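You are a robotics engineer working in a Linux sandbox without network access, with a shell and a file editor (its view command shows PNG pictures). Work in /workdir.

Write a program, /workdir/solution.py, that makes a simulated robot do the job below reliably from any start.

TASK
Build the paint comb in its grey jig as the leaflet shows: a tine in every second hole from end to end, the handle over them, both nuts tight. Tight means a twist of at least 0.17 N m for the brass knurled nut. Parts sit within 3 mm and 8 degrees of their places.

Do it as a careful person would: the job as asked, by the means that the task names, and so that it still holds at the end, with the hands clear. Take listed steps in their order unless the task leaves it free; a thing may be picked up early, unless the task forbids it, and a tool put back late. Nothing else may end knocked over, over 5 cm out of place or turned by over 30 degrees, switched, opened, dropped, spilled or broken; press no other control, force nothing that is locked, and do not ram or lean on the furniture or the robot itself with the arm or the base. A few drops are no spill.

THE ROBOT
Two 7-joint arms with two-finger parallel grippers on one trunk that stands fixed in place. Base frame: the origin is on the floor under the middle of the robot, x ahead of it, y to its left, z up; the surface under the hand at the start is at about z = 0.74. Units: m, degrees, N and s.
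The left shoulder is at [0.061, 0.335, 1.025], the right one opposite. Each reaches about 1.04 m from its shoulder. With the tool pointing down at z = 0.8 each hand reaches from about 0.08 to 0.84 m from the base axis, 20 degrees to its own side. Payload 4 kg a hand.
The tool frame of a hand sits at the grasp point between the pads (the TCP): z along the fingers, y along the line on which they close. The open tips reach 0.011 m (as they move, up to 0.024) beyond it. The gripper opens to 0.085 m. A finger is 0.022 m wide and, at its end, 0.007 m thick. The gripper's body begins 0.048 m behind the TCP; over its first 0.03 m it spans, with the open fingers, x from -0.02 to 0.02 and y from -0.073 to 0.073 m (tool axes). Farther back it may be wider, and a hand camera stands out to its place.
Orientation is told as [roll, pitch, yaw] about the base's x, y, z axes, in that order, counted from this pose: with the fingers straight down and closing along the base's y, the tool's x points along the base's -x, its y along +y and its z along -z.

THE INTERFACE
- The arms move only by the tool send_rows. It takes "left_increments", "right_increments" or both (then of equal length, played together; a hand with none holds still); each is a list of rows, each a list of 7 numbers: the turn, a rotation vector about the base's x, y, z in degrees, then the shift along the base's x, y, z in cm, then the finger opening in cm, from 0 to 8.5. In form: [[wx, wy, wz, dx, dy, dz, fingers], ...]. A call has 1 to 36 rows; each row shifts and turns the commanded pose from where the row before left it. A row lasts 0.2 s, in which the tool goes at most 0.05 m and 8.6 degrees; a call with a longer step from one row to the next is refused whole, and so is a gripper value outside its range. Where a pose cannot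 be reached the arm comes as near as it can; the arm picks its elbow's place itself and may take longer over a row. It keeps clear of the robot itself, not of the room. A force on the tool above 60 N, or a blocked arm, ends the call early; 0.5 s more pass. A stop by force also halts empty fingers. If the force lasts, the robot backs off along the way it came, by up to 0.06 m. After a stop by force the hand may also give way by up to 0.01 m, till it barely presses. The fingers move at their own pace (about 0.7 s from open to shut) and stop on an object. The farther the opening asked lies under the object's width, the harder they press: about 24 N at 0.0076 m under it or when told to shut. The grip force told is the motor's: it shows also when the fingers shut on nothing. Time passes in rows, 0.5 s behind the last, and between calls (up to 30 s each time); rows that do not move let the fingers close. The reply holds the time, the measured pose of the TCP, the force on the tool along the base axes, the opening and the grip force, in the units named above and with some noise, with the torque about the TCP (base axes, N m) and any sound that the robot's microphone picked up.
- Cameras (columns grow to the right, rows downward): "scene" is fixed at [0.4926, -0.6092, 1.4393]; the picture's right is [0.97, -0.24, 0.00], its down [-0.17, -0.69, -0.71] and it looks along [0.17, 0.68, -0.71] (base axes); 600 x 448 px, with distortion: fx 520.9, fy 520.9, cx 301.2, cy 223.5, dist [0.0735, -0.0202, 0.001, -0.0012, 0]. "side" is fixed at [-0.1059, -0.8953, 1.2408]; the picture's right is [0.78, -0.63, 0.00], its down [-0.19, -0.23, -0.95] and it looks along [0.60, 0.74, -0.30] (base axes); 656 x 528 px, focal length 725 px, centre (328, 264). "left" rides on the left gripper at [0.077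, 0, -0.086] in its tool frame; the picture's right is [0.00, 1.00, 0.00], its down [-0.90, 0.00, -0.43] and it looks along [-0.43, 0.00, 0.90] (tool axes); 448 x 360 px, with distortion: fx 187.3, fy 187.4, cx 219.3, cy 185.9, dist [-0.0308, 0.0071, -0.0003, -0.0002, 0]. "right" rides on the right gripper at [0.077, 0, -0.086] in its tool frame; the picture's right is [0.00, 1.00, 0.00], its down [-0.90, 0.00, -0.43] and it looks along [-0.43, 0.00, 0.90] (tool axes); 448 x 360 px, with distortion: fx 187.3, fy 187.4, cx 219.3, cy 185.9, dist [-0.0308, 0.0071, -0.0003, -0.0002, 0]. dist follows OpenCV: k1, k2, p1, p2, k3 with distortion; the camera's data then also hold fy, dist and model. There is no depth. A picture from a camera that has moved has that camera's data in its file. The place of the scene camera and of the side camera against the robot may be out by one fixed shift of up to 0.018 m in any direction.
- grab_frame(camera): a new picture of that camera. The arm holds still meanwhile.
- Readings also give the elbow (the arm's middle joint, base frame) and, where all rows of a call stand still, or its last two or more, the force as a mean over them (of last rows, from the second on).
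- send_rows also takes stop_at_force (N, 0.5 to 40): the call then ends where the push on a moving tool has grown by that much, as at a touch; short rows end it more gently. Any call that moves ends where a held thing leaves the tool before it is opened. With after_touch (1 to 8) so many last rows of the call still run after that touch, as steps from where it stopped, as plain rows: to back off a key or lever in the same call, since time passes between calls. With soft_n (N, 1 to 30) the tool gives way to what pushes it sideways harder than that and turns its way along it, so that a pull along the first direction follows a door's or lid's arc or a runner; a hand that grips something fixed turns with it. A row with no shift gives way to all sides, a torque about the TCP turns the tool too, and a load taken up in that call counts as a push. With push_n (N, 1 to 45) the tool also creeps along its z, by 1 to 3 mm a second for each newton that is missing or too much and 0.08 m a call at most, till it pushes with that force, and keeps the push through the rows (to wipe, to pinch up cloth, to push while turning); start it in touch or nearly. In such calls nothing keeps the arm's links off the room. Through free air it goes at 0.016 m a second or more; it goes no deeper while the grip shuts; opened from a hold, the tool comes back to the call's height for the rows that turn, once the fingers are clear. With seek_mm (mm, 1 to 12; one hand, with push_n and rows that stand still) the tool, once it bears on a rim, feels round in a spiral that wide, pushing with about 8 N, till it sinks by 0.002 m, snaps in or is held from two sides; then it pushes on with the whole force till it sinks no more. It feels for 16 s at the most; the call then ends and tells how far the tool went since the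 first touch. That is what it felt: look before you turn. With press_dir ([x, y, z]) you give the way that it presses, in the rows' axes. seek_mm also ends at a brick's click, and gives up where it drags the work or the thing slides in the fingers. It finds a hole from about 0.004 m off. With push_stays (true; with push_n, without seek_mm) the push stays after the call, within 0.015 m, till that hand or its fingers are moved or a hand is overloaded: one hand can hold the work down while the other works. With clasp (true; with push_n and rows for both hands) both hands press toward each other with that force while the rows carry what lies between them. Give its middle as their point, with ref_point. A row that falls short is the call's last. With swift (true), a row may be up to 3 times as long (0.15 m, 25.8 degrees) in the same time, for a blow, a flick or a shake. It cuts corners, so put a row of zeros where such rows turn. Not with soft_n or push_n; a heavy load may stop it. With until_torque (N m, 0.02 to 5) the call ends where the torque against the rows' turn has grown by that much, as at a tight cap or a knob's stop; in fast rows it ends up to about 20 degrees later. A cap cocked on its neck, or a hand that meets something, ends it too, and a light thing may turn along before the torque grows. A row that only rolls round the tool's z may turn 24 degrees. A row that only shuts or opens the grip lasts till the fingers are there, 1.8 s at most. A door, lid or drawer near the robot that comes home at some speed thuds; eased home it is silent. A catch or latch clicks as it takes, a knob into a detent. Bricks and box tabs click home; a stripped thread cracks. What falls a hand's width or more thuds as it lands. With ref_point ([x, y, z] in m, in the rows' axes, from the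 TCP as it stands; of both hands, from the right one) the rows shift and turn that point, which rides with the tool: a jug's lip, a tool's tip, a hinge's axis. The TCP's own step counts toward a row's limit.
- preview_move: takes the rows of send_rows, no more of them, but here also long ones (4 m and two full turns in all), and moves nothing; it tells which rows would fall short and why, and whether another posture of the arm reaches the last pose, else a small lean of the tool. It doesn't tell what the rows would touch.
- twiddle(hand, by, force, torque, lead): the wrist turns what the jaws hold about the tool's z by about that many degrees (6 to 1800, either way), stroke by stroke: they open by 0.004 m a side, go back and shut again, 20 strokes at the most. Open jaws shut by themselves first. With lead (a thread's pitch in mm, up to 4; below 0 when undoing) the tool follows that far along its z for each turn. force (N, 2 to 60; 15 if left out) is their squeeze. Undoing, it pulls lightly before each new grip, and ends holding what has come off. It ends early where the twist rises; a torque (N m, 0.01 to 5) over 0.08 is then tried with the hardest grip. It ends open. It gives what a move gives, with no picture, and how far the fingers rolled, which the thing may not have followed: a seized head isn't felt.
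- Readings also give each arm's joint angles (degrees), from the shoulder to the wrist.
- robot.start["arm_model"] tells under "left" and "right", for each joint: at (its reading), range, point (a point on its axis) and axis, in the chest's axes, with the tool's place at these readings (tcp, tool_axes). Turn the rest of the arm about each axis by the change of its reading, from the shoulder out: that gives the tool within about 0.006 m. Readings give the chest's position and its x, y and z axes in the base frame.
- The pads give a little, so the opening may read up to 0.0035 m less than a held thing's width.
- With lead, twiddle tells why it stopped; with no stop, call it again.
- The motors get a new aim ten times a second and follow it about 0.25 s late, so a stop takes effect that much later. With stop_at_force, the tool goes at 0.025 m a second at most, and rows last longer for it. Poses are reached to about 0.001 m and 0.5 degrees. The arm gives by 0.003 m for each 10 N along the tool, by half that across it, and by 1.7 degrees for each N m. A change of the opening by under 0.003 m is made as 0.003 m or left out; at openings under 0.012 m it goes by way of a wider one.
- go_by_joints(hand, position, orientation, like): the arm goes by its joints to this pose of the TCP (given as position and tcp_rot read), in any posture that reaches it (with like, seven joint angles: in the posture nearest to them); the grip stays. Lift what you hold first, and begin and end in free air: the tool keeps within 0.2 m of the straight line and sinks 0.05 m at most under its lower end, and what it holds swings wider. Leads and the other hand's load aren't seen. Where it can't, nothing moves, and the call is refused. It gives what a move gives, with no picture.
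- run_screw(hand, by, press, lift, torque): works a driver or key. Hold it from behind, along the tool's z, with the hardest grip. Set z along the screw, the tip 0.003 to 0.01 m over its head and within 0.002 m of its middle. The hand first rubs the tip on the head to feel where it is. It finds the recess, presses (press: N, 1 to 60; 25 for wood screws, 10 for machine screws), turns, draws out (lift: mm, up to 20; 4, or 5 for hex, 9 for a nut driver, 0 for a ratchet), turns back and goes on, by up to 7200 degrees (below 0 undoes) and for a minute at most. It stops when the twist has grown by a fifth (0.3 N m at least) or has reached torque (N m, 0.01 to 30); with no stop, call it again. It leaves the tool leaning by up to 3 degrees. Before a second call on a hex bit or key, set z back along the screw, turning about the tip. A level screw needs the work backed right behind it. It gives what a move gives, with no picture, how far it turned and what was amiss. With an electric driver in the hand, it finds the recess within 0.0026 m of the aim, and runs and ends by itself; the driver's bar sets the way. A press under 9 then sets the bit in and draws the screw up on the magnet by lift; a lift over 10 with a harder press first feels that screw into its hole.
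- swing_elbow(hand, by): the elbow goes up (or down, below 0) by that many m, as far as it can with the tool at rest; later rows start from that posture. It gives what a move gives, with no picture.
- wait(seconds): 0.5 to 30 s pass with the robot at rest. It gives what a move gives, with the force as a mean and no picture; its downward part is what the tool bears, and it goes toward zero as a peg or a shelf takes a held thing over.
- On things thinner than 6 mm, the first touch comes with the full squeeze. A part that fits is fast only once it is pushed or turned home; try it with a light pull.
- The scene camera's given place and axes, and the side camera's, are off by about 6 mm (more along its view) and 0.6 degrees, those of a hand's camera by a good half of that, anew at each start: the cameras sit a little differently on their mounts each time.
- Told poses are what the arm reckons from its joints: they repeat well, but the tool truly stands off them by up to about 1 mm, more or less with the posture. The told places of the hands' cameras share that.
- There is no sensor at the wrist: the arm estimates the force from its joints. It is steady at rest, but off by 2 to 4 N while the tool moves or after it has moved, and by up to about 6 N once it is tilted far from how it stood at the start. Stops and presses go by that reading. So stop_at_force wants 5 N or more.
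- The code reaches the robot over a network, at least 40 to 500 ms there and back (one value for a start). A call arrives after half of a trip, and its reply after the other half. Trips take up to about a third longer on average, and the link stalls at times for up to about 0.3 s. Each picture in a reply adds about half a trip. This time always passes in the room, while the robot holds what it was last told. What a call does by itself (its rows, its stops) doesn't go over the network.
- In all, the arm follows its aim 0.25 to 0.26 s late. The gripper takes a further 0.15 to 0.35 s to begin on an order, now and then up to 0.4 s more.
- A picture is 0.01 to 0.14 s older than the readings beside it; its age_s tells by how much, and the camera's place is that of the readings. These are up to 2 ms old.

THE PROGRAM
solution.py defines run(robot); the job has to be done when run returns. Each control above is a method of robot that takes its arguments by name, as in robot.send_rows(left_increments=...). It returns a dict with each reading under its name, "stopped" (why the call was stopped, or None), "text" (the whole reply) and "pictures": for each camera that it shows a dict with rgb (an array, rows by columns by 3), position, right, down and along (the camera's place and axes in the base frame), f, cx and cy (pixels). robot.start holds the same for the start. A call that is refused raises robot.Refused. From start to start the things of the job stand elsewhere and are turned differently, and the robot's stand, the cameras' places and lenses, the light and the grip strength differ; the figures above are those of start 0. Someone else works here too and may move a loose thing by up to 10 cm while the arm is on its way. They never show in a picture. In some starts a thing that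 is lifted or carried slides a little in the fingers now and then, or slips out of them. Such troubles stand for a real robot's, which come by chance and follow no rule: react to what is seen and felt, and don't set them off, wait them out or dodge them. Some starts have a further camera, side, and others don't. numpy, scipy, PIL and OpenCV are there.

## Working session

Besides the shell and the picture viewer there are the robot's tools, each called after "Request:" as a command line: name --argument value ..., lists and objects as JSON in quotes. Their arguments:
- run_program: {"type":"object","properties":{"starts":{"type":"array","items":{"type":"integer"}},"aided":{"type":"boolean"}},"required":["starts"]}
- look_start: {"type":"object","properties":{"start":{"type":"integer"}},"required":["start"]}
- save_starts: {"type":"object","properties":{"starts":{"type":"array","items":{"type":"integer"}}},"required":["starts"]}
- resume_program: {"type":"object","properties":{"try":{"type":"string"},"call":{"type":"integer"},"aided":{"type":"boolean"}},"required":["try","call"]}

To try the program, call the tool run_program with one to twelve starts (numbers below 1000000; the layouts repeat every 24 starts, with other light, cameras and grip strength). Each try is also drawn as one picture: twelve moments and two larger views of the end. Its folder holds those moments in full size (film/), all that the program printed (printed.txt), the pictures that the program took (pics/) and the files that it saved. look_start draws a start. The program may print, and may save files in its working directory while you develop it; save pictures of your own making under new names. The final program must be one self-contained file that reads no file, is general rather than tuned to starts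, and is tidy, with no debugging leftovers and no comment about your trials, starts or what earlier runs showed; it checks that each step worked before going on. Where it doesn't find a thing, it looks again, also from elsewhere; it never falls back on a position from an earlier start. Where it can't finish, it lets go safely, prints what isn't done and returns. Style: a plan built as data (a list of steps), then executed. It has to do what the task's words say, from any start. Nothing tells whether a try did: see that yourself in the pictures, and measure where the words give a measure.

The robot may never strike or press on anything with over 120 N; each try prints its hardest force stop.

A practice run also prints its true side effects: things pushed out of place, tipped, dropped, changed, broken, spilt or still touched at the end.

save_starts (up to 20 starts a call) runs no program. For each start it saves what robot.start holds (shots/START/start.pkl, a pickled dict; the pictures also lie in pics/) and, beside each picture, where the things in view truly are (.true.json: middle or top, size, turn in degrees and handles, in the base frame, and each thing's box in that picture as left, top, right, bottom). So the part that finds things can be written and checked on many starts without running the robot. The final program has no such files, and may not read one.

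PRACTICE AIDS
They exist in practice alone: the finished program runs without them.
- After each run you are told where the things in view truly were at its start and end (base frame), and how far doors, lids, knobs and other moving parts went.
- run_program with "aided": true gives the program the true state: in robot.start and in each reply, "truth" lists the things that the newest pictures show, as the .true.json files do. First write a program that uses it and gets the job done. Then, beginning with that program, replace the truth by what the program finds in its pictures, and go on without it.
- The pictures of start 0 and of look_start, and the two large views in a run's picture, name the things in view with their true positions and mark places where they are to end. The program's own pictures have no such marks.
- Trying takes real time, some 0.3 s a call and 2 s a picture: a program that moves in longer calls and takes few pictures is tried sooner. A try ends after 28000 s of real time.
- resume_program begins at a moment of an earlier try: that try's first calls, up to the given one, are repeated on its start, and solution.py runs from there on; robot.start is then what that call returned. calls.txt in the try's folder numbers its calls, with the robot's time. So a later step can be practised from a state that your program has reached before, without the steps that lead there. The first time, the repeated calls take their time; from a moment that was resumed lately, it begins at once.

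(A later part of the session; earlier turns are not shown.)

```bash
cd /workdir; wc -l src/*.py; cat src/e_job.py
```

```text
  279 src/a_geo.py
  475 src/b_vis.py
  261 src/c_hand.py
  148 src/d_plan.py
  629 src/e_job.py
 1792 total
# ------------------------------------------------------------------ the job

JIG_SEAT = shift(z=-POCKET_FLOOR)
TIGHT = 0.21                  # N m
STROKES = ((0, 280), (-8, 120), (-12, 120), (-16, 120), (-20, 120), (-25, 100), (-30, 80))   # a hand's lean and sweep
CALIBRATING = ((-125, 0, 0.90, 20), (-45, 0.07, 0.93, -20), (35, 0, 0.89, 0), (110, 0.05, 0.94, 0))
SURVEYING = tuple((twist, -0.075, 0.89, 0) for twist in (-135, -45, 45, 135))


def aligned(pose, like):
    """The same lie of a thing that looks alike from both ends, with the heading nearer to another pose's."""
    return pose if pose[:3, 0] @ like[:3, 0] >= 0 else pose @ frame(yaw=180)


def agrees(one, other, distance, turn):
    return apart(one, other) < distance and turn_between(one, other) < turn


def in_seat(model, pose, seat):
    off = inverse(seat) @ aligned(pose, seat)
    ends = np.zeros((1, 3)) if model.is_round else np.outer(STUD_PLACES, (1, 0, 0))
    aside = 0.006 if model is NUT else 0.0035
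    return np.all(abs(apply(off, ends) - ends) < (aside, aside, 0.0035)) and tilt(off) < 10


class Job:
    """Knows where the things are. The work is the bar's seat in the jig; all other seats are counted from it."""

    def __init__(self, robot):
        self.robot = robot
        self.hands = {side: Hand(robot, side) for side in ("left", "right")}
        self.hand = None          # the hand that is out over the table
        self.work = None
        self.fitted = []          # models and their seats
        self.loose = {model: [] for model in (BAR, HANDLE, RACK, TINE, NUT)}
        self.lost = {}            # for a model, a place that wants a close look
        self.failed = []          # poses of a hand at which a grip came to nothing

    def use(self, hand):
        """Takes the other hand out of the way."""
        if hand is not self.hand:
            next(other for other in self.hands.values() if other is not hand).park()
            self.hand = hand
        return hand

    def things(self, but=()):
        things = [(model, pose) for model, poses in self.loose.items() for pose in poses
                  if not any(pose is other for other in but)]
        if self.work is not None:
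            things += [(model, self.work @ seat) for model, seat in [(JIG, JIG_SEAT)] + self.fitted]
        return things

    def points(self, but=()):
        return np.vstack([apply(pose, filling(model)) for model, pose in self.things(but)] + [np.zeros(3)])

    def skyline(self):
        """A height at which a load passes over everything."""
        return self.points()[:, 2].max() + 0.015

    def forget(self, model, thing):
        self.loose[model] = [pose for pose in self.loose[model] if pose is not thing]

    def recover(self, trouble):
        for hand in self.hands.values():
            hand.resync()
        if isinstance(trouble, Slip):
            self.lost[trouble.model] = trouble.pose

    def unwind(self):
        for hand in self.hands.values():
            if hand.is_wound_up:
                hand.park()

    # Finding the loose things

    def calibrate(self, hand, model, things):
        """Finds how a camera sits on its hand, from four views of these things. Returns the views, if they agree."""
        middle = frame(np.mean([pose[:3, 3] for pose in things], axis=0))
        views = hand.circle(middle, CALIBRATING)
        things, sightings = find(views[0], model, middle, 0.2) or things, []
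        marks = [(0, 0, model.plan[2])] if model.is_round else np.linspace(model.holes[0], model.holes[-1], 3)
        for view, (number, thing) in product(views, enumerate(things)):
            pose, score = refit(view, model, thing, 1.4 * model.freedom)
            view.items.append((model, pose, "%.2f" % score)) #DBG
            if score > 0.45:
                sightings.append((view, number, view.project(apply(pose, marks))))
        if len({view for view, _, _ in sightings}) < len(views):
            trace("sightings", len(sightings)) #DBG
            return None
        mount, things, miss = adjust_mount(things, leeway(20, 20, 10, 0, 2, 5), marks, sightings)
        level = min(model.levels, key=lambda level: abs(level - things[0][2, 3]))
        if all(abs(thing[2, 3] - level) < 0.004 and tilt(thing) < 1 for thing in things):
            things = [frame((*thing[:2, 3], level), angles(thing)[0]) for thing in things]
            mount, _, miss = adjust_mount(things, leeway(20, 20, 0.5, 0, 0.2, 5), marks, sightings)
        trace("mount", hand.side, brief(mount), round(miss, 2), len(sightings), model.name, brief(things[0])) #DBG
        if miss > 0.7:
            return None
        hand.mount = mount
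        for view in views:
            view.remount(mount)
        return views

    def take_stock(self, views, model, place):
        """Brings what is known of one kind of thing round a place up to date. Returns whether none is missing."""
        before, wanted = self.loose[model], model.count - sum(other is model for other, _ in self.fitted)
        others = cKDTree(self.points(before))
        fits = []
        for pose, score in locate(views, model, place, 0.22, self.things(before)):
            if model is NUT and apart(pose, place) < 0.03 and pose[:3, 2] @ place[:3, 2] < 0:
                pose = pose @ OTHER_FACE    # its faces look alike, so it is taken to lie as it was let go
            if lowest(model.placed(pose)) < BOARD + 0.008 or others.query(apply(pose, filling(model)))[0].min() < 0.01:
                fits.append((pose, score - 0.08 * sum(apart(pose, missed) < 0.03 for missed in self.failed)))
        outer = [pose for pose in before if apart(pose, place) > 0.12]
        unmoved = [pose for pose in outer if any(apart(pose, other) < 0.01 for other, _ in fits)]
        fits = [(pose, score) for pose, score in fits if all(apart(pose, other) > 0.01 for other in unmoved)]
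        unseen = [pose for pose in outer if not any(pose is other for other in unmoved)]
        self.loose[model] = (unmoved + distinct(model, fits) + unseen)[:wanted]
        complete = len(self.loose[model]) == wanted
        vague = [pose for pose, score in fits if score > (model.least_score if complete else 0.35)
                 and apart(pose, place) > 0.07 and (score < 0.75 or tilt(pose) > 5)]
        if vague:
            self.lost[model] = min(vague, key=lambda pose: apart(pose, place))
        racked = [pose[:3, 3] for pose in self.loose[TINE] if abs(pose[2, 3] - TINE.levels[0]) < 0.004]
        if len(racked) == TINE.count:
            self.loose[RACK] = [frame((*np.mean(racked, 0)[:2], BOARD), bearing(longest_direction(racked)))]
        trace("stock", model.name, [brief(pose) for pose in self.loose[model]], "vague" * len(vague)) #DBG
        return complete

    def search(self, model):
        """Looks from four sides where a thing was lost, and then at other places till none is missing."""
        start = self.lost.get(model, self.work)
        places = sorted((frame((x, y, TABLE)) for x in (0.45, 0.69) for y in (-0.27, 0, 0.27, 0.54)),
                        key=lambda place: -apart(place, start))
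        for _ in range(10):
            if model not in self.lost and not places:
                break
            place = self.lost.pop(model) if model in self.lost else places.pop()
            hand = min(self.hands.values(),
                       key=lambda hand: apart(place, frame(hand.shoulder)) - 0.08 * (hand is self.hand))
            views = self.use(hand).circle(place, SURVEYING)
            if self.take_stock(views, model, place) and model not in self.lost:
                break
        if not self.loose[model]:
            self.failed.clear()
            raise Setback(f"no {model.name} was found")

    # Finding the work

    def long_parts(self):
        """The jig and the topmost long part in it, with their seats."""
        return [(JIG, JIG_SEAT)] + [part for part in self.fitted if not part[0].is_round][-1:]

    def fit_work(self, view, guess, freedom, coming=()):
        """Fits the work as a whole and then by its top. Returns its pose, a score and whether the top was seen well."""
        solids = [solid for model, seat in (*self.fitted, *coming) for solid in model.placed(guess @ seat)]
        sights = []
        for model, seat in self.long_parts():
            top = model.placed(guess @ seat)[0][:, 2].max()
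            above = [solid for solid in solids if not (model is HANDLE and np.ptp(solid, axis=0).max() > 0.05)]
            sights.append((view.without(above, top + 0.002), model.moved(seat)))
        pose, score = fit(sights, guess, freedom)
        finer, agreement = fit(sights[-1:], pose, leeway(1, 1, 0, 0, 0, 0.5))
        view.items += [(model, finer @ seat, "%.2f/%.2f" % (score, agreement)) for model, seat in self.long_parts()] #DBG
        if score > 0.35: trace("work", brief(finer), round(score, 2), round(agreement, 2), brief(inverse(guess) @ finer)) #DBG
        return (finer, score, True) if agreement > 0.5 else (pose, score, False)

    def spot_work(self, view, around, radius, coming):
        """Looks for the work within a radius of a pose. Returns whether it was seen."""
        guesses = [] if self.work is None else [self.work]
        for model, seat in self.long_parts():
            for pose in candidates(view, model, TABLE + POCKET_FLOOR + seat[2, 3], around[:2, 3], radius):
                outwards = frame(yaw=bearing(pose[:3, 3] - self.hands["left"].shoulder))
                guess = aligned(pose, outwards if self.work is None else self.work) @ inverse(seat)
                guesses.append(self.fit_work(view, guess, JIG.freedom, coming)[0])
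        fits = [self.fit_work(view, guess, JIG.freedom, coming) for guess in guesses if guess[0, 3] > NEAR_EDGE]
        pose, score, _ = max(fits, key=lambda entry: entry[1], default=(None, 0, False))
        if score > JIG.least_score:
            self.work = pose
        return score > JIG.least_score

    def scan_for_work(self, coming):
        """Looks from above, and then from one place after another, till the work is seen."""
        hand = self.hand
        ways = [(hand, pose) for pose in hand.lookouts()]
        ways.insert(0, (hand, frame((hand.aim[0] - 0.05, hand.aim[1], 1.0), angles(ways[0][1])[0])))
        if not hand.load:
            ways += [(other, pose) for other in self.hands.values() if other is not hand for pose in other.lookouts()]
        for hand, pose in ways:
            self.use(hand).travel(pose, None if hand.load else 0.085)
            if self.spot_work(hand.examine(), hand.pose, 0.4, coming):
                return
        raise Setback("the jig was not found")

    def across_work(self, hand):
        """A pose from which the camera sees the work from end to end, also past a long load."""
        poses = [frame((*self.work[:2, 3], 0.95), angles(self.work)[0] + turn) @ shift(0.05) for turn in (-90, 90)]
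        return min((pose for pose in poses if abs(hand.twist(pose)) < 150),
                   key=lambda pose: abs(hand.twist(pose) - hand.twist(hand.pose))
                   + 3000 * np.linalg.norm(hand.shortfall(pose)))

    def find_work(self, coming=()):
        """Finds the work afresh, till a view across it shows it where it was last seen."""
        hand = self.hand
        for _ in range(4):
            before = self.work
            if before is not None:
                self.use(hand).travel(self.across_work(hand))
                if self.spot_work(hand.examine(), before, 0.13, coming):
                    if agrees(self.work, before, 0.03, 15):
                        return
                    continue
            self.scan_for_work(coming)
        raise Setback("the jig was not seen to stand still")

    def visit_work(self, hand, viewpoint, coming=()):
        """Brings the hand to a viewpoint, which depends on the work, and measures the work from there.

        Where the fingers hide too much of it, a view across it that shows it in the same place will do.
        """
        confirmed = False
        for _ in range(3):
            self.use(hand).travel(viewpoint(), over=self.skyline() if hand.load else 0.87)
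            view = hand.examine()
            pose, score, exact = self.fit_work(view, self.work, leeway(3, 3, 0, 0, 0, 1), coming)
            if score > 0.4 and agrees(pose, self.work, 0.006 if exact else 0.009, 2.5):
                if exact and self.fitted:   # from so near, the bare jig shows only one of its ends
                    self.work = pose
                return view
            if confirmed:
                return view
            before = self.work
            self.find_work(coming)
            confirmed = agrees(self.work, before, 0.004, 2)
        raise Setback("the jig is not where it was seen")

    # Planning

    def manages(self, hand, pose):
        _, lean, roll = angles(pose)
        return -37 < lean < 15 and abs(roll) < 15 or self.use(hand).manages(pose)

    def ending(self, hand, model, held, width, seat, points, limit=np.inf):
        """The cost and the pose of the best way to let go of a load in a seat or, with no seat, on the table."""
        opening = round(width + PLAY, 3)
        if seat is None:
            goals, rise = restings(model, held, opening, self.work, points), 0.03
        else:
            goals, rise = seatings(model, self.work @ seat, held), FITTINGS[model].entry + 0.01
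        goals = [(cost + stance(hand, pose @ inverse(held), opening, rise, points), pose)
                 for cost, pose in goals if cost < limit]
        return next(((cost, pose) for cost, pose in sorted(goals, key=lambda goal: goal[0])
                     if cost < limit and self.manages(hand, pose @ inverse(held))), (np.inf, None))

    def plan(self, model, thing, seat):
        """The best hold on a thing with which it can be brought to a seat or, with no seat, to the table."""
        options = [hold for hand in self.hands.values() for hold in holds(hand, model, thing)]
        for hold in options:
            failures = sum(agrees(hold.pose, pose, 0.03, 30) for pose in self.failed)
            hold.cost += 4 * (hold.hand is not self.hand) + 30 * failures
        there, floor = self.points([thing]), lowest(model.placed(thing))
        here = np.vstack([there, apply(thing, filling(model))])
        best, least, limit, endings = None, np.inf, np.inf, {}
        for hold in sorted(options, key=lambda hold: hold.cost):
            if hold.cost > limit:
                break
            held = in_hand(model, thing, hold.pose)
            key = hold.hand, tuple(held.round(3).ravel())
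            if endings.get(key) == np.inf or underside(hold.pose, hold.opening) < floor + 0.001:
                continue
            cost = hold.cost + stance(hold.hand, hold.pose, hold.opening, FITTINGS[model].entry + 0.02, here)
            if cost < limit:
                if key not in endings:
< truncated lines 280-327 >
...erse(held))) #DBG
            view.items.append((model, seen, "%.2f" % score)) #DBG
            return seen @ inverse(held) if score > 0.45 and agrees(seen, pose @ held, 0.002 * reach, 3 * turn) else None

        hand, pose, held = self.use(hold.hand), hold.pose, in_hand(model, thing, hold.pose)
        self.forget(model, thing)
        self.lost[model] = thing
        others = [solid for other, place in self.things() for solid in other.placed(place)]
        hand.travel(pose @ shift(z=max(0.045, 0.87 - pose[2, 3])), hold.opening)
        seen = sighted(4, 1.5)
        if seen is None and not trusted:
            raise Setback(f"the {model.name} is not where it was seen")
        pose = pose if seen is None else seen
        hand.move(hand.nearest(pose @ shift(z=0.035)))
        hand.feel(pose, 0.004)
        seen = sighted(2, 0.7)
        pose = pose if seen is None else seen
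        off = abs((inverse(hand.pose) @ pose)[:3, 3])
        there = np.all(off < (0.007, 0.004, 0.006))
        if there and np.any(off[:2] > (0.0015, 0.001)):
            hand.move(pose)
        if not (there and hand.shut_on(hold.grip)):
            self.failed.append(pose)
            hand.opening = hold.opening
            hand.run(hand.still())
            hand.back_off(0.05)
            raise Setback(f"the fingers did not shut on the {model.name}")
        del self.lost[model]
        off = inverse(hand.pose) @ pose
        hand.load, hand.held = model, frame(off[:3, 3] * (1, 0, 1), lean=angles(off)[1]) @ held
        self.lift(hand)

    def lift(self, hand):
        """Takes the load up; one that lies under the bar is first drawn out from there."""
        load = apply(inverse(self.work) @ hand.pose @ hand.held, filling(hand.load))
        if self.fitted and load[:, 2].max() < 0.005 and np.all(abs(load[:, :2]) < (0.11, 0.02), axis=1).any():
            side = np.sign((inverse(self.work) @ hand.pose @ shift(z=0.05))[1, 3])
            hand.rise(0.008)
            hand.feel(hand.nearest(shift(*(0.075 * side * self.work[:3, 1])) @ hand.aimed), 0.005, force=10)
        upright = tilt(hand.pose @ hand.held) < 20 and hand.load is TINE
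        hand.rise(SHAFT + 0.008 if upright else 0.035, 0.012)

    def put_down(self, hand):
        """Lays the load on a free part of the table in front of the robot."""
        model = hand.load
        rest = self.ending(hand, model, hand.held, hand.width, None, self.points())[1]
        if rest is None:
            rest = hand.pose @ hand.held
            rest = raised(rest, TABLE - lowest(model.placed(rest)))
        else:
            hand.travel(raised(rest @ inverse(hand.held), 0.025), over=self.skyline())
        trace("rest", brief(rest), brief(rest @ inverse(hand.held))) #DBG
        hand.feel(raised(rest @ inverse(hand.held), -0.001), 0.003)
        self.lost[model] = hand.pose @ hand.held @ shift(*model.middle)
        hand.rise(0.001)
        hand.release()
        hand.back_off(0.05)

    def sight_stud(self, view, seat):
        """Sets the work right by the stud that a nut is to go on."""
        guess = raised(self.work @ seat, -THREAD_LENGTH)
        stud, score = refit(view, STUD, guess, STUD.freedom)
        trace("stud", brief(stud), round(score, 2), brief(inverse(guess) @ stud)) #DBG
        view.items.append((STUD, stud, "%.2f" % score)) #DBG
        if score > STUD.least_score:
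            self.work = shift(*(stud - guess)[:3, 3]) @ self.work

    def insert(self, hand, seat):
        """Lowers the load into its seat, trying one spot after another, and lets go of it there."""
        def goal(spot=np.eye(4)):
            return self.work @ ending @ spot @ inverse(hand.held)

        def viewpoint():
            nonlocal ending
            pose = self.ending(hand, model, hand.held, hand.width, seat, self.points())[1]
            if pose is None:
                self.put_down(hand)
                raise Setback(f"the {model.name} has to be gripped anew")
            ending = inverse(self.work) @ pose
            if model.is_round:
                return raised(goal(shift(0.022 if model is NUT else 0)), fitting.entry + 0.014)
            return min((raised(goal(shift(y=aside)), fitting.entry + 0.03) for aside in (-0.04, 0.04)),
                       key=lambda pose: apart(pose, frame(hand.shoulder)))

        model, fitting, ending = hand.load, FITTINGS[hand.load], None
        for attempt, spot in enumerate(fitting.spots):
            if attempt % (len(fitting.spots) // 3 if model.is_round else 3) == 0:
                view = self.visit_work(hand, viewpoint)
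                if model is NUT:
                    self.sight_stud(view, seat)
                elif not model.is_round:
                    hand.move(raised(goal(spot), fitting.entry + 0.008))
                    hand.examine()
            hand.move(raised(goal(spot), fitting.entry + (0.007 if attempt == 0 else 0.004)))
            trace("aim", model.name, attempt, "off", brief(inverse(self.work @ ending) @ hand.pose @ hand.held)) #DBG
            left = self.sink(hand, goal(spot), fitting)
            trace("sunk", model.name, round(left * 1000, 1)) #DBG
            if left < -0.0038:
                if model is NUT:            # its thread takes from one face only
                    hand.held = hand.held @ OTHER_FACE
                break
            if left < fitting.slack:
                hand.resync()
                hand.rise(0.001)
                hand.release()
                hand.rise(0.03)
                return
            if model is TINE and abs(left - fitting.entry) < 0.008:
                hand.held = inverse(hand.pose) @ raised(hand.pose @ hand.held, fitting.entry - left)
            hand.rise(max(fitting.entry - left, 0) + 0.004, 0.005)
        hand.rise(fitting.entry + 0.01, 0.005)
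        self.put_down(hand)
        self.find_work()
        raise Setback(f"the {model.name} did not go into its seat")

    @staticmethod
    def sink(hand, goal, fitting):
        """Lowers the load as far as it goes. Returns the height by which the hand stays above its goal."""
        def left():
            return hand.pose[2, 3] - goal[2, 3]

        if hand.load is not NUT and hand.feel(raised(goal, fitting.entry - 0.005), 0.0015) > 0.002:
            return left()
        if fitting.entry > 0.02:
            hand.feel(goal if fitting.fall else raised(goal, 0.004), 0.004, force=8)
        if not fitting.fall:
            hand.feel(raised(goal, -0.008), force=8)
        return left()

    def sits(self, hand, model, seat):
        """Whether pictures show a part in its seat."""
        def viewpoint():
            if model.is_round:
                return frame((*(self.work @ seat)[:2, 3], 0.90), *hand.aim[3:5])
            return self.across_work(hand)

        views = [self.visit_work(hand, viewpoint, [(model, seat)])]
        goal, freedom = self.work @ seat, leeway(3, 3, 0)
        if model is not TINE:
            views += hand.circle(goal, SURVEYING[1::2])
            freedom = leeway(3, 3, 4) if model.is_round else leeway(4, 3, 4, 0, 1.5, 1)
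        studs = BAR.placed(self.work)[1:] if model is HANDLE else []
        pose, score = fit([(view.without(studs), model) for view in views], goal, freedom)
        trace("sits", model.name, brief(inverse(goal) @ pose), round(score, 2)) #DBG
        for view in views: view.items.append((model, pose, "%.2f" % score)) #DBG
        return score > 0.45 and in_seat(model, pose, goal)

    # The steps

    def look_over(self, side, models):
        """Checks a camera on the first of these kinds of thing that serves, and notes where they all are."""
        hand = self.use(self.hands[side])
        for lookout in hand.lookouts():
            hand.travel(lookout, 0.085)
            view = hand.look()
            for gauge in models:
                things = find(view, gauge, lookout, 0.3)
                views = things and self.calibrate(hand, gauge, things)
                if views:
                    for model in models:
                        if not self.take_stock(views, model, frame(np.mean([pose[:3, 3] for pose in things], axis=0))):
                            for pose in find(view, model, lookout, 0.45):
                                if all(apart(pose, other) > 0.03 for other in self.loose[model]):
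                                    self.lost.setdefault(model, pose)
                    return
        raise Setback("nothing was seen to stand still")

    def fit_part(self, model, seat):
        if not self.hand.load:
            trusted = model in self.lost or not self.loose[model]
            if trusted:
                self.search(model)
            thing = min(self.loose[model], key=lambda pose: apart(pose, self.work @ seat))
            if in_seat(model, thing, self.work @ seat):
                self.forget(model, thing)
                self.fitted.append((model, seat))
                return
            lies_true = not model.is_round or tilt(thing) < 1 or model is TINE and on_clear_table(thing)
            direct = self.plan(model, thing, seat) if lies_true else None
            hold = direct or self.plan(model, thing, None)
            if hold is None:
                self.drag(model, thing)
            self.pick(model, thing, hold, trusted)
            if not direct:
                self.put_down(hold.hand)
                raise Setback(f"the {model.name} was laid down for a better grip")
        self.insert(self.hand, seat)
        self.lost[model] = self.work @ seat
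        if not self.sits(self.hand, model, seat):
            raise Setback(f"the {model.name} is not seen in its seat")
        del self.lost[model]
        self.fitted.append((model, seat))

    def tighten(self, seat):
        """Runs a nut down its stud, stroke by stroke, till it stands a twist."""
        def on_nut(yaw):
            return frame(axis + grip.centre, yaw) @ grasp(grip, lean)

        def arc(first, last, drop):
            count = int(np.ceil(abs(last - first) / (8 if lean else 20)))
            return sum((hand.rows_to(raised(on_nut(first + (last - first) * k / count), -drop * k / count))
                        for k in range(1, count + 1)), [])

        def viewpoint():
            nonlocal axis, middle
            axis = (self.work @ seat)[:3, 3]
            middle = hand.free_yaw(axis)
            return raised(on_nut(middle + sweep / 2), 0.05)

        if self.fitted[-1][0] is not NUT or apart(self.fitted[-1][1], seat) > 0.01:
            self.fit_part(NUT, raised(seat, THREAD_LENGTH))
        grip, axis, middle = NUT.grips[0], (self.work @ seat)[:3, 3], 0
        hands = sorted(self.hands.values(), key=lambda hand: hand is not self.hand)
        for (lean, sweep), hand in product(STROKES, hands):
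            if all(hand.reaches(on_nut(hand.free_yaw(axis) + k * sweep / 2)) for k in (-1, 0, 1)):
                break
        else:
            raise Setback("the nut is out of reach")
        trace("screw", hand.side, lean, sweep) #DBG
        hand.opening = grip.width + PLAY
        self.visit_work(hand, viewpoint)
        viewpoint()
        if hand.feel(on_nut(middle + sweep / 2), 0.004) > 0.003:
            hand.rise(0.05)
            raise Setback("the fingers did not come down round the nut")
        needed, turned = 360 * THREAD_LENGTH / THREAD_PITCH, 0
        while turned < needed + 1500:
            height = THREAD_LENGTH * max(1 - turned / needed, 0)
            seen, score = refit(hand.look(), NUT, frame(axis + (0, 0, height)), leeway(3, 3, 0))
            trace("nut", turned, brief(inverse(frame(axis)) @ seen), round(score, 2)) #DBG
            if score > 0.4:
                axis = axis + 0.6 * np.r_[seen[:2, 3] - axis[:2], 0]
            hand.move(on_nut(middle + sweep / 2))
            if not hand.shut_on(grip):
                hand.opening = grip.width + PLAY
                hand.run(hand.still())
                hand.rise(0.05)
                if self.fitted[-1][1] is not seat:
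                    self.lost[NUT] = self.work @ self.fitted.pop()[1]
                raise Setback("the fingers did not shut on the nut")
            self.fitted[-1] = NUT, seat
            rows = arc(middle + sweep / 2, middle - sweep / 2, 0.001)
            turned += sweep
            hand.opening = grip.width + 0.009
            checking = turned > needed + 100
            hand.run(rows + hand.still() + arc(middle - sweep / 2, middle + (15 if checking else sweep / 2), 0))
            if checking:
                hand.reading = self.robot.twiddle(hand=hand.side, by=30, force=30, torque=TIGHT, lead=1)
                trace_call(hand, 0, {}) #DBG
                hand.resync()
                if "twist" in (hand.reading["stopped"] or ""):
                    break
                hand.run(hand.rows_to(on_nut(hand.aim[3])) + arc(hand.aim[3], middle + sweep / 2, 0))
        else:
            hand.rise(0.05)
            raise Setback("the nut does not get tight")
        hand.rise(0.03)
        if not self.sits(hand, NUT, seat):
            raise Setback("the nut is tight, but not down on the handle")

    def withdraw(self):
        for hand in self.hands.values():
            if hand.load:
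                self.put_down(hand)
            hand.park()


def nut_seat(place, height=0.0):
    return shift(place, 0, BAR_HEIGHT + PLATE_HEIGHT + height)


PLAN = [
    ("look over the tines and nuts", Job.look_over, "right", (TINE, NUT)),
    ("look over the bar and handle", Job.look_over, "left", (BAR, HANDLE)),
    ("find the jig", Job.find_work),
    ("lay the bar in the jig", Job.fit_part, BAR, shift()),
    *[(f"put a tine into hole {hole}", Job.fit_part, TINE, shift(*BAR.holes[hole - 1])) for hole in (1, 3, 5, 7, 9)],
    ("set the handle over the tines", Job.fit_part, HANDLE, shift(z=BAR_HEIGHT)),
    ("set the first nut on its stud", Job.fit_part, NUT, nut_seat(STUD_PLACES[0], THREAD_LENGTH)),
    ("tighten the first nut", Job.tighten, nut_seat(STUD_PLACES[0])),
    ("set the second nut on its stud", Job.fit_part, NUT, nut_seat(STUD_PLACES[1], THREAD_LENGTH)),
    ("tighten the second nut", Job.tighten, nut_seat(STUD_PLACES[1])),
]
ATTEMPTS = 20


def perform(job, name, action, *arguments):
    """Does one step, with further attempts after a setback. Returns whether it is done."""
    for _ in range(ATTEMPTS):
        try:
            job.unwind()
            action(job, *arguments)
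            return True
        except (Setback, job.robot.Refused) as trouble:
            print(f"{name}: {trouble}")
            trace("SETBACK", name, trouble) #DBG
            job.recover(trouble)
    return False


def run(robot):
    job = Job(robot)
    for number, step in enumerate(PLAN):
        if not checkpoint(job, number, step[0]): continue #DBG
        if not perform(job, *step):
            print("Not done:", "; ".join(name for name, *_ in PLAN[number:]))
            break
    else:
        print("The comb is built.")
    perform(job, "take the hands away", Job.withdraw)
```

```bash
cd /workdir; cat src/a_geo.py; cat src/c_hand.py
```

```text
"""Builds the paint comb in its jig: the bar, five tines, the handle and two nuts.

Poses are 4 x 4 matrices in the base frame, lengths are in metres and angles in degrees.
The frame of a hand sits at the TCP, with z towards the wrist, y along the line on which
the fingers close and x away from the camera. The frame of a thing sits under its middle,
with x along its length; that of a tine sits under its head.
"""
import copy
from contextlib import suppress
from dataclasses import dataclass, replace
from functools import lru_cache
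from itertools import product
from math import acos, asin, atan2, cos, degrees, hypot, radians, sin, tan

import cv2
import numpy as np
from scipy import fft, ndimage
from scipy.spatial import ConvexHull, cKDTree
from scipy.spatial.transform import Rotation


# ------------------------------------------------------------------ geometry

def frame(position=(0, 0, 0), yaw=0.0, lean=0.0, roll=0.0):
    """A pose; with a positive lean a hand's fingers point forwards, along its x."""
    (cy, sy), (cl, sl), (cr, sr) = ((cos(radians(angle)), sin(radians(angle))) for angle in (yaw, lean, roll))
    return np.array([[cy * cl, -cy * sl * sr - sy * cr, sy * sr - cy * sl * cr, position[0]],
                     [sy * cl, cy * cr - sy * sl * sr, -sy * sl * cr - cy * sr, position[1]],
                     [sl, cl * sr, cl * cr, position[2]],
                     [0, 0, 0, 1.0]])


def shift(x=0.0, y=0.0, z=0.0):
    return frame((x, y, z))


def raised(pose, height):
    return shift(z=height) @ pose


def angles(pose):
    """Yaw, lean and roll of a pose."""
    return np.degrees([atan2(pose[1, 0], pose[0, 0]), atan2(pose[2, 0], hypot(*pose[:2, 0])), atan2(*pose[2, 1:3])])


def bearing(vector):
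    return degrees(atan2(vector[1], vector[0]))


def nudge(step):
    """The small motion given by a shift and a rotation vector in radians."""
    pose = np.eye(4)
    pose[:3, :3] = cv2.Rodrigues(np.array(step[3:], float))[0]
    pose[:3, 3] = step[:3]
    return pose


def inverse(pose):
    return np.linalg.inv(pose)


def apply(pose, points):
    return np.asarray(points, float) @ pose[:3, :3].T + pose[:3, 3]


def apart(one, other):
    """The level distance between two poses."""
    return float(np.linalg.norm(one[:2, 3] - other[:2, 3]))


def turn_between(one, other):
    return degrees(acos(np.clip((np.sum(one[:3, :3] * other[:3, :3]) - 1) / 2, -1, 1)))


def tilt(pose):
    return degrees(acos(np.clip(pose[2, 2], -1, 1)))


def wrap(angle, period=360.0):
    return (angle + period / 2) % period - period / 2


def longest_direction(points, weights=None):
    return np.linalg.eigh(np.cov(np.transpose(points), aweights=weights))[1][:, -1]


def leeway(x, y, z, roll=0.0, lean=0.0, yaw=0.0):
    """How far a pose may be out along and about its own axes, in millimetres and degrees."""
    return np.r_[np.array([x, y, z]) / 1000, np.radians([roll, lean, yaw])]


def ramp(value, low, high):
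    return np.clip((value - low) / (high - low), 0, 1)


def box(xs, ys, zs):
    return np.array([(x, y, z) for x in xs for y in ys for z in zs], float)


def drum(radius, zs, x=0.0):
    turn = np.linspace(0, 2 * np.pi, 20, endpoint=False)
    return np.array([(x + radius * np.cos(a), radius * np.sin(a), z) for a in turn for z in zs])


def span(half):
    return -half, half


# ------------------------------------------------------------------ the things

TABLE = 0.740
BOARD = TABLE + 0.009
NEAR_EDGE = 0.345             # nothing is laid on the table nearer to the robot than this
BEHIND_JIG = 0.13             # nor farther behind the jig's middle, where the leaflet stands
RACK_HEIGHT = 0.050
POCKET_FLOOR = 0.052          # over the table
POCKET_DEPTH = 0.009
BAR_HEIGHT = 0.016
HOLE_PITCH = 0.0175
STUD_PLACES = (-0.094, 0.094)
STUD_HEIGHT = 0.031
SHAFT = 0.048
HEAD_HEIGHT = 0.011
LYING_TILT = 84.5             # of a tine that lies on its head's rim and its tip
LYING_HEIGHT = 0.0068         # of the middle of its head then
PLATE_HEIGHT = 0.019          # of the handle, where the nuts bear
NUT_HEIGHT = 0.011
THREAD_PITCH = 0.001
THREAD_LENGTH = 0.006         # from where a nut first rests down to the handle


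@dataclass(frozen=True)
class Grip:
    """A place on a thing for the fingers."""
    centre: tuple
    axis: int                 # the axis of the thing along which they close; on round things 1 is any across its z
    width: float
    depth: float              # how far the fingertips go past the centre
    cost: float = 0.0


@dataclass(frozen=True, eq=False)
class Model:
    name: str
    tint: str                 # the colour class of its surface
    solids: tuple             # convex pieces, as their corners
    plan: tuple               # length and width seen from above, and the height of that outline
    levels: tuple             # the heights at which it stands upright, the likeliest first
    freedom: np.ndarray       # how far it may be from a first guess
    least_score: float
    count: int = 1
    rods: tuple = ()          # thin steel parts, which its silhouette leaves out: x, radius and the ends' heights
    holes: tuple = ()
    bore: float = 0.0
    grips: tuple = ()

    @property
    def is_round(self):
        return self.plan[0] == self.plan[1]

    @property
    def middle(self):
        return np.array([0, 0, max(solid[:, 2].max() for solid in self.solids) / 2])

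    def placed(self, pose):
        rods = [drum(radius, heights, x) for x, radius, heights in self.rods]
        return [apply(pose, solid) for solid in (*self.solids, *rods)]

    def moved(self, pose):
        return replace(self, solids=tuple(apply(pose, solid) for solid in self.solids), rods=(),
                       holes=tuple(apply(pose, hole) for hole in self.holes))


JIG = Model("jig", "dark",
            (box(span(0.135), span(0.05), (0, 0.010)),
             *(box((s * 0.0875, s * 0.1158), span(0.0205), (0.010, POCKET_FLOOR + POCKET_DEPTH)) for s in (-1, 1))),
            (0.27, 0.10, 0.010), (TABLE,), leeway(10, 10, 0, 0, 0, 4), 0.6)
BAR = Model("bar", "beech", (box(span(0.11), span(0.014), (0, BAR_HEIGHT)),),
            (0.22, 0.030, 0.012), (BOARD, TABLE), leeway(10, 10, 5, 0, 1.5, 4), 0.55,
            rods=tuple((x, 0.003, (BAR_HEIGHT, BAR_HEIGHT + STUD_HEIGHT)) for x in STUD_PLACES),
            holes=tuple((k * HOLE_PITCH, 0, BAR_HEIGHT) for k in range(-4, 5)), bore=0.0044,
            grips=tuple(Grip((x, 0, 0.008), axis, width, depth, 400 * abs(x)) for x in (0, -0.03, 0.03, -0.06, 0.06)
                        for axis, width, depth in ((1, 0.028, 0.004), (2, BAR_HEIGHT, 0.001))))
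HANDLE = Model("handle", "teal",
               (box(span(0.1098), span(0.0138), (HEAD_HEIGHT, PLATE_HEIGHT)),
                box(span(0.042), span(0.0077), (PLATE_HEIGHT, 0.0442)),
                *(box((s * 0.082, s * 0.1098), span(0.0138), (0, HEAD_HEIGHT)) for s in (-1, 1))),
               (0.22, 0.030, 0.017), (BOARD, TABLE), leeway(10, 10, 5, 0, 2.5, 4), 0.55,
               holes=tuple((x, 0, PLATE_HEIGHT) for x in STUD_PLACES), bore=0.007,
               grips=(Grip((0, 0, 0.0316), 1, 0.018, 0.0086),
                      *(Grip((x, 0, 0.0278), 2, 0.0335, 0.003, 400 * abs(x)) for x in (0, -0.028, 0.028)),
                      *(Grip((x, 0, 0.015), 1, 0.028, 0.004, 40 + 400 * abs(x)) for x in (0, -0.06, 0.06))))
RACK = Model("rack", "beech", (box(span(0.11), span(0.011), (0, RACK_HEIGHT)),),
             (0.22, 0.030, 0.040), (BOARD,), leeway(10, 10, 0, 0, 0, 4), 0.5)
TINE = Model("tine", "green", (drum(0.0063, (0, HEAD_HEIGHT)),),
             (0.014, 0.014, 0.0055), (BOARD + RACK_HEIGHT, TABLE + POCKET_FLOOR + BAR_HEIGHT), leeway(5, 5, 0), 0.6,
             count=5, rods=((0, 0.002, (-SHAFT, 0)),),
             grips=(Grip((0, 0, 0.0055), 1, 0.013, 0.0038), Grip((0, 0, -0.0185), 2, SHAFT + HEAD_HEIGHT, 0.0032, 170)))
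NUT = Model("nut", "brass", (drum(0.0123, (0, NUT_HEIGHT)),),
            (0.026, 0.026, 0.0055), (BOARD, TABLE), leeway(5, 5, 0), 0.6, count=2,
            grips=(Grip((0, 0, 0.0055), 1, 0.0245, 0.0035),))
STUD = Model("stud", "not teal", (drum(0.003, (0, STUD_HEIGHT - PLATE_HEIGHT)),),
             (0.006, 0.006, 0.012), (), leeway(2.5, 2.5, 0), 0.5)
OTHER_FACE = frame((0, 0, NUT_HEIGHT), roll=180)


def on_clear_table(pose):
    """Whether a thing lies on the strip of bare table in front of the robot."""
    return pose[0, 3] < 0.425 and pose[2, 3] < TABLE + 0.015


@lru_cache(maxsize=64)
def filling(model):
    """Points that fill a thing."""
    points = []
    for solid in model.placed(np.eye(4)):
        low, high = solid.min(0), solid.max(0)
        inside = box(*(np.linspace(a, b, int((b - a) / 0.008) + 2) for a, b in zip(low, high)))
        if len(solid) > 8:
            out = inside[:, :2] - (low + high)[:2] / 2
            inside[:, :2] -= out * (1 - (high - low)[0] / np.maximum(2 * np.hypot(*out.T), (high - low)[0]))[:, None]
        points.append(inside)
    return np.vstack(points)


# ------------------------------------------------------------------ the gripper

def fingertip(opening):
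    """How far the fingertips reach beyond the TCP."""
    return np.sqrt(0.0568 ** 2 - (opening / 2 - 0.00545) ** 2) - 0.032


def finger_solids(opening):
    """The fingers and their links, as convex pieces in the frame of the hand."""
    tip, half = -fingertip(opening), opening / 2
    solids = [box(span(0.02), span(0.04), (0.055, 0.08))]
    for s in (-1, 1):
        pad = box(span(0.011), (s * half, s * (half + 0.007)), (tip, tip + 0.038))
        back = box(span(0.008), (s * (half + 0.007), s * (half + 0.018)), (tip + 0.014, tip + 0.05))
        joint = box(span(0.0195), (s * (half + 0.003), s * (half + 0.016)), (tip + 0.044, tip + 0.06))
        link = box(span(0.014), (s * (half + 0.016), s * (half + 0.036)), (tip + 0.046, tip + 0.06))
        knuckle = box(span(0.0195), (s * 0.010, s * (0.045 + half / 2)), (0.066, 0.08))
        solids += [np.vstack([pad, back]), np.vstack([joint, link, knuckle])]
    return solids


@lru_cache
def gripper_hulls(opening):
    body = box(span(0.045), span(0.045), (0.08, 0.25))
    camera = box((-0.105, -0.04), span(0.045), (0.072, 0.125))
    return [(solid, np.unique(ConvexHull(solid).equations.round(6), axis=0))
            for solid in finger_solids(opening) + [body, camera]]


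def lowest(solids):
    return min(solid[:, 2].min() for solid in solids)


def underside(hand_pose, opening):
    """The height of the gripper's lowest point."""
    return lowest(apply(hand_pose, solid) for solid, _ in gripper_hulls(opening))


def clearance(hand_pose, opening, points):
    """The distance from the gripper to the nearest of the points, up to a centimetre; those under it do not count."""
    local = apply(inverse(hand_pose), points[points[:, 2] > underside(hand_pose, opening) - 0.001])
    local = local[(abs(local[:, 1]) < 0.09) & (abs(local[:, 0] + 0.03) < 0.085)]
    return min((faces[:, :3] @ local.T + faces[:, 3:]).max(0).min(initial=0.01) for _, faces in gripper_hulls(opening))


@lru_cache(maxsize=None)
def grasp(grip, lean):
    """The pose of a leaning hand, counted from a grip's centre, which lies midway between the pads' edges."""
    slope = max(tan(radians(abs(lean))), 1e-6)
    ahead = (min(grip.depth / slope, 0.022 * hypot(1, slope) - grip.depth * slope) - grip.depth * slope) / 2
    sign = 1 if lean > 0 else -1
    return frame((-sign * ahead, 0, -grip.depth), lean=lean) @ shift(sign * 0.011, 0, fingertip(grip.width))


# ------------------------------------------------------------------ moving

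class Setback(Exception):
    """Something went wrong that another attempt may put right."""


class Slip(Setback):
    def __init__(self, model, pose):
        super().__init__(f"the {model.name} slipped out of the fingers")
        self.model, self.pose = model, pose


class Hand:
    """One arm. Its aim is the commanded x, y, z, yaw, lean and roll, with the yaw not wrapped."""

    REACH = 0.718             # from the shoulder to the wrist
    WRIST = 0.3095            # from the wrist to the TCP
    POSTURE = [0, 30, 0, 90, 0, 70, 0]
    GRID = np.array([0.001, 0.001, 0.001, 0.5, 0.5, 0.5])

    def __init__(self, robot, side):
        self.robot, self.side, self.reading = robot, side, robot.start
        self.outwards = 1 if side == "left" else -1
        self.shoulder = np.array([0.061, 0.335 * self.outwards, 1.025])
        roll_axis = robot.start["arm_model"][side]["axis"][-1][2]
        self.winding = -np.sign(roll_axis * self.read("joint angles")[-1])
        self.opening = 0.085
        self.mount = np.eye(4)
        self.load = self.held = None          # the model in the fingers, and its pose in the hand's frame
        self.width = 0.0                      # at which the fingers last stopped
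        self.asked = []                       # steep poses, and whether the arm can take them up
        self.aim = np.zeros(6)
        self.resync()

    def read(self, name):
        return self.reading[f"{self.side}_{name}"]

    @property
    def pose(self):
        roll, pitch, yaw = self.read("tcp_rot")
        return frame(self.read("position"), yaw, -pitch, roll)

    @property
    def aimed(self):
        return frame(self.aim[:3], *self.aim[3:])

    @property
    def is_wound_up(self):
        """Whether the shoulder or the wrist has swung through to its other side, where the joints soon run out."""
        joints = self.read("joint angles")
        return min(joints[1], joints[5]) < 0 or max(abs(joints[0]), abs(joints[4])) > 95

    def look(self):
        picture = self.robot.grab_frame(camera=self.side)["pictures"][self.side]
        return View(picture, self.pose, self.read("grip_width"), self.mount)

    def examine(self):
        """Measures whether the load has slid in the fingers. Returns the view, with the load left out."""
        view = self.look()
        if self.load:
            before = self.pose @ self.held
            freedom = leeway(0, 0.5, 4) if self.load.is_round else leeway(5, 0.7, 3, 0, 4, 0.7)
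            pose, score = recheck(view, self.load, before, freedom)
            trace("held", self.load.name, brief(inverse(before) @ pose), round(score, 2), "abs", brief(inverse(self.pose) @ pose)) #DBG
            view.items.append((self.load, pose, "%.2f" % score)) #DBG
            seen = inverse(self.pose) @ pose
            if score > 0.35 and (pose[2, 3] < before[2, 3] - 0.002 or not self.load.is_round):
                self.held = seen
            elif score > 0.7:
                self.held = shift(y=(seen - self.held)[1, 3]) @ self.held
            view.hide(self.load.placed(self.pose @ self.held))
        return view

    # What the arm can do

    def free_yaw(self, position):
        """The yaw at which the wrist has as much room to roll one way as the other."""
        return bearing(position[:2] - self.shoulder[:2]) + 180 * self.winding

    def twist(self, pose):
        return wrap(bearing(pose[:2, 0]) - self.free_yaw(pose[:3, 3]) + 10 * self.winding) - 10 * self.winding

    def shortfall(self, pose, spare=0.0):
        """The level shift that would bring a pose within reach, with so much to spare."""
        arm = pose[:3, 3] + self.WRIST * pose[:3, 2] - self.shoulder
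        level = hypot(*arm[:2])
        excess = max(level + spare - max(self.REACH ** 2 - arm[2] ** 2, 0) ** 0.5, 0)
        return arm * (1, 1, 0) * -excess / level

    def reaches(self, pose):
        return not self.shortfall(pose).any() and abs(self.twist(pose)) < 152

    def nearest(self, pose):
        return shift(*self.shortfall(pose)) @ pose

    def manages(self, pose):
        """Asks the robot whether the arm can go from here to a pose, unless it has asked about one much like it."""
        for other, answer in self.asked:
            if apart(pose, other) < 0.03 and turn_between(pose, other) < (3 if answer else 12):
                return answer
        way = [self.nearest(frame(point[:3], *point[3:])) for point in np.linspace(self.aim, self.aim_for(pose), 17)]
        rows = [self.row(before, after) for before, after in zip(way, way[1:])]
        text = self.robot.preview_move(**{f"{self.side}_increments": rows})["text"]
        trace("preview", self.side, brief(pose), text[:230]) #DBG
        self.asked.append((pose, "fall short" not in text))
        return self.asked[-1][1]

    # Rows and calls

    def resync(self, slack=0.0):
        """Takes over those parts of the measured pose that are off by more than slack steps of the grid.

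        Returns the largest of these errors.
        """
        error = np.r_[self.pose[:3, 3], angles(self.pose)] - self.aim
        error[3] = wrap(error[3])
        steps = np.round(error / self.GRID) * (abs(error / self.GRID) > slack)
        self.aim = self.aim + steps * self.GRID
        return abs(steps).max()

    def aim_for(self, pose):
        aim = np.r_[pose[:3, 3], self.free_yaw(pose[:3, 3]) + self.twist(pose), angles(pose)[1:]]
        return np.round(aim / self.GRID) * self.GRID

    def row(self, before, after, share=1.0):
        turn = Rotation.from_matrix(after[:3, :3] @ before[:3, :3].T).as_rotvec(degrees=True)
        return (share * np.r_[turn, 100 * (after - before)[:3, 3]]).tolist() + [100 * float(self.opening)]

    def rows_to(self, pose, pace=0.04, keep_in_reach=False):
        goal = self.aim_for(pose)
        change = goal - self.aim
        distance = np.linalg.norm(change[:3])
        only_rolls = distance < 0.003 and not goal[4:].any() and not self.aim[4:].any()
        most_turn = 20 if only_rolls else 8.4
        count = int(np.ceil(max(distance / pace, np.linalg.norm(change[3:]) / most_turn) - 1e-6))
        way = [frame(point[:3], *point[3:]) for point in np.linspace(self.aim, goal, count + 1)]
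        if keep_in_reach:
            way[1:-1] = [self.nearest(point) for point in way[1:-1]]
        rows = []
        for before, after in zip(way, way[1:]):
            parts = 1 + int(max(turn_between(before, after) / (most_turn + 0.1),
                                np.linalg.norm((after - before)[:3, 3]) / 0.049))
            rows += [self.row(before, after, 1 / parts)] * parts
        self.aim = goal
        return rows

    def still(self, count=1):
        return [[0.0] * 6 + [100 * float(self.opening)]] * count

    def send(self, rows, **options):
        """Plays rows. Returns whether they were stopped."""
        for first in range(0, len(rows), 36):
            self.reading = self.robot.send_rows(**{f"{self.side}_increments": rows[first:first + 36]}, **options)
            trace_call(self, len(rows[first:first + 36]), options) #DBG
            stopped = self.reading["stopped"]
            if stopped:
                self.resync()
            empty = self.read("grip_width") < (self.width + self.opening) / 2 or "left the" in (stopped or "")
            if self.load and empty:
                model, self.load = self.load, None
                raise Slip(model, self.pose @ self.held)
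            if stopped:
                return True
        return False

    def run(self, rows):
        if self.send(rows):
            raise Setback(f"the {self.side} arm was stopped: {self.reading['stopped']}")

    # Motions

    def move(self, pose, pace=0.04):
        """A straight move through free air that comes to rest on the pose."""
        for _ in range(3):
            self.run(self.rows_to(pose, pace) + self.still(2))
            error = self.resync(np.array([0.75, 0.75, 1.5, 1.5, 1.3, 1.3]))
            if not error:
                return
        if error > 3:
            raise Setback(f"the {self.side} arm fell short")

    def hang(self, pose):
        """How far the gripper and its load reach under the TCP."""
        solids = self.load.placed(pose @ self.held) if self.load else []
        return pose[2, 3] - min([underside(pose, self.opening)] + [lowest([solid]) for solid in solids])

    def travel(self, pose, opening=None, over=0.90):
        """Goes to a pose, or as near as it reaches, with the gripper and its load passing over a height."""
        way = [self.aimed, pose, pose]
        if apart(self.aimed, pose) > 0.02 or turn_between(self.aimed, pose) > 20:
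            if not self.load and underside(self.aimed, self.opening) < TABLE + POCKET_FLOOR:
                self.back_off(0.06)         # the fingers may be under something
            cruise = over + max(self.hang(self.aimed), self.hang(pose))
            way[:2] = [raised(end, max(cruise - end[2, 3], 0)) for end in (self.aimed, pose)]
        rows = []
        for point in way:
            rows += self.rows_to(self.nearest(point), keep_in_reach=True)
            self.opening = self.opening if opening is None else opening
        self.run(rows + self.still(2))
        self.resync(2.0)

    def feel(self, pose, pace=0.002, force=6):
        """Moves down to a pose unless something is in the way. Returns the height left."""
        for _ in range(4):
            before = self.pose[2, 3]
            stopped = self.send(self.rows_to(pose, pace), stop_at_force=force)
            if not stopped or before - self.pose[2, 3] < 0.001:
                break
        return self.pose[2, 3] - pose[2, 3]

    def rise(self, height, pace=0.015):
        self.run(self.rows_to(raised(self.aimed, height), pace))

    def back_off(self, distance):
        self.run(self.rows_to(self.nearest(self.aimed @ shift(z=distance)), 0.015))

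    def shut_on(self, grip):
        """Shuts the fingers. Returns whether they stopped at the grip's width."""
        self.opening = max(grip.width - 0.010, 0.0)
        self.run(self.still())
        self.width = self.read("grip_width")
        return -0.003 < self.width - grip.width < 0.005

    def release(self, play=0.008):
        self.load = None
        self.opening = min(self.width + play, 0.085)
        self.run(self.still())

    def lookouts(self):
        """Poses from which the camera overlooks the table."""
        for x, y in ((0.59, 0.36), (0.56, 0.10), (0.56, 0.62), (0.42, 0.25)) if self.side == "left" else \
                ((0.58, -0.15), (0.54, 0.08), (0.58, -0.36), (0.42, -0.10)):
            position = np.array([x, y, 1.05])
            yield frame(position, self.free_yaw(position) - 155 * self.winding)

    def circle(self, around, stations):
        """Views of a place. A station is the wrist's twist, how far the TCP is ahead, its height and its lean."""
        if self.twist(self.aimed) * self.winding > 0:
            stations = stations[::-1]
        views = []
        for twist, ahead, height, lean in stations:
            place = frame((*around[:2, 3], height), self.free_yaw(around[:3, 3]) + twist * self.winding)
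            self.travel(place @ frame((ahead, 0, 0), lean=lean), 0.085, 0.87)
            views.append(self.look())
        return views

    def park(self):
        """Takes the hand away from the table, and the arm back into its usual posture."""
        position = np.array([0.41, 0.48 * self.outwards, 1.02])
        pose = frame(position, self.free_yaw(position) + np.clip(self.twist(self.pose), -120, 120))
        if np.linalg.norm(self.aim[:3] - position) > 0.01:
            self.travel(pose)
        if self.is_wound_up:
            with suppress(self.robot.Refused):
                self.reading = self.robot.go_by_joints(hand=self.side, position=position.tolist(), like=self.POSTURE,
                                                       orientation=[0, 0, float(angles(pose)[0])])
                trace("unwound", self.side, self.read("joint angles"), self.reading["text"][:200]) #DBG
                self.aim = self.aim_for(pose)
                self.asked.clear()
```

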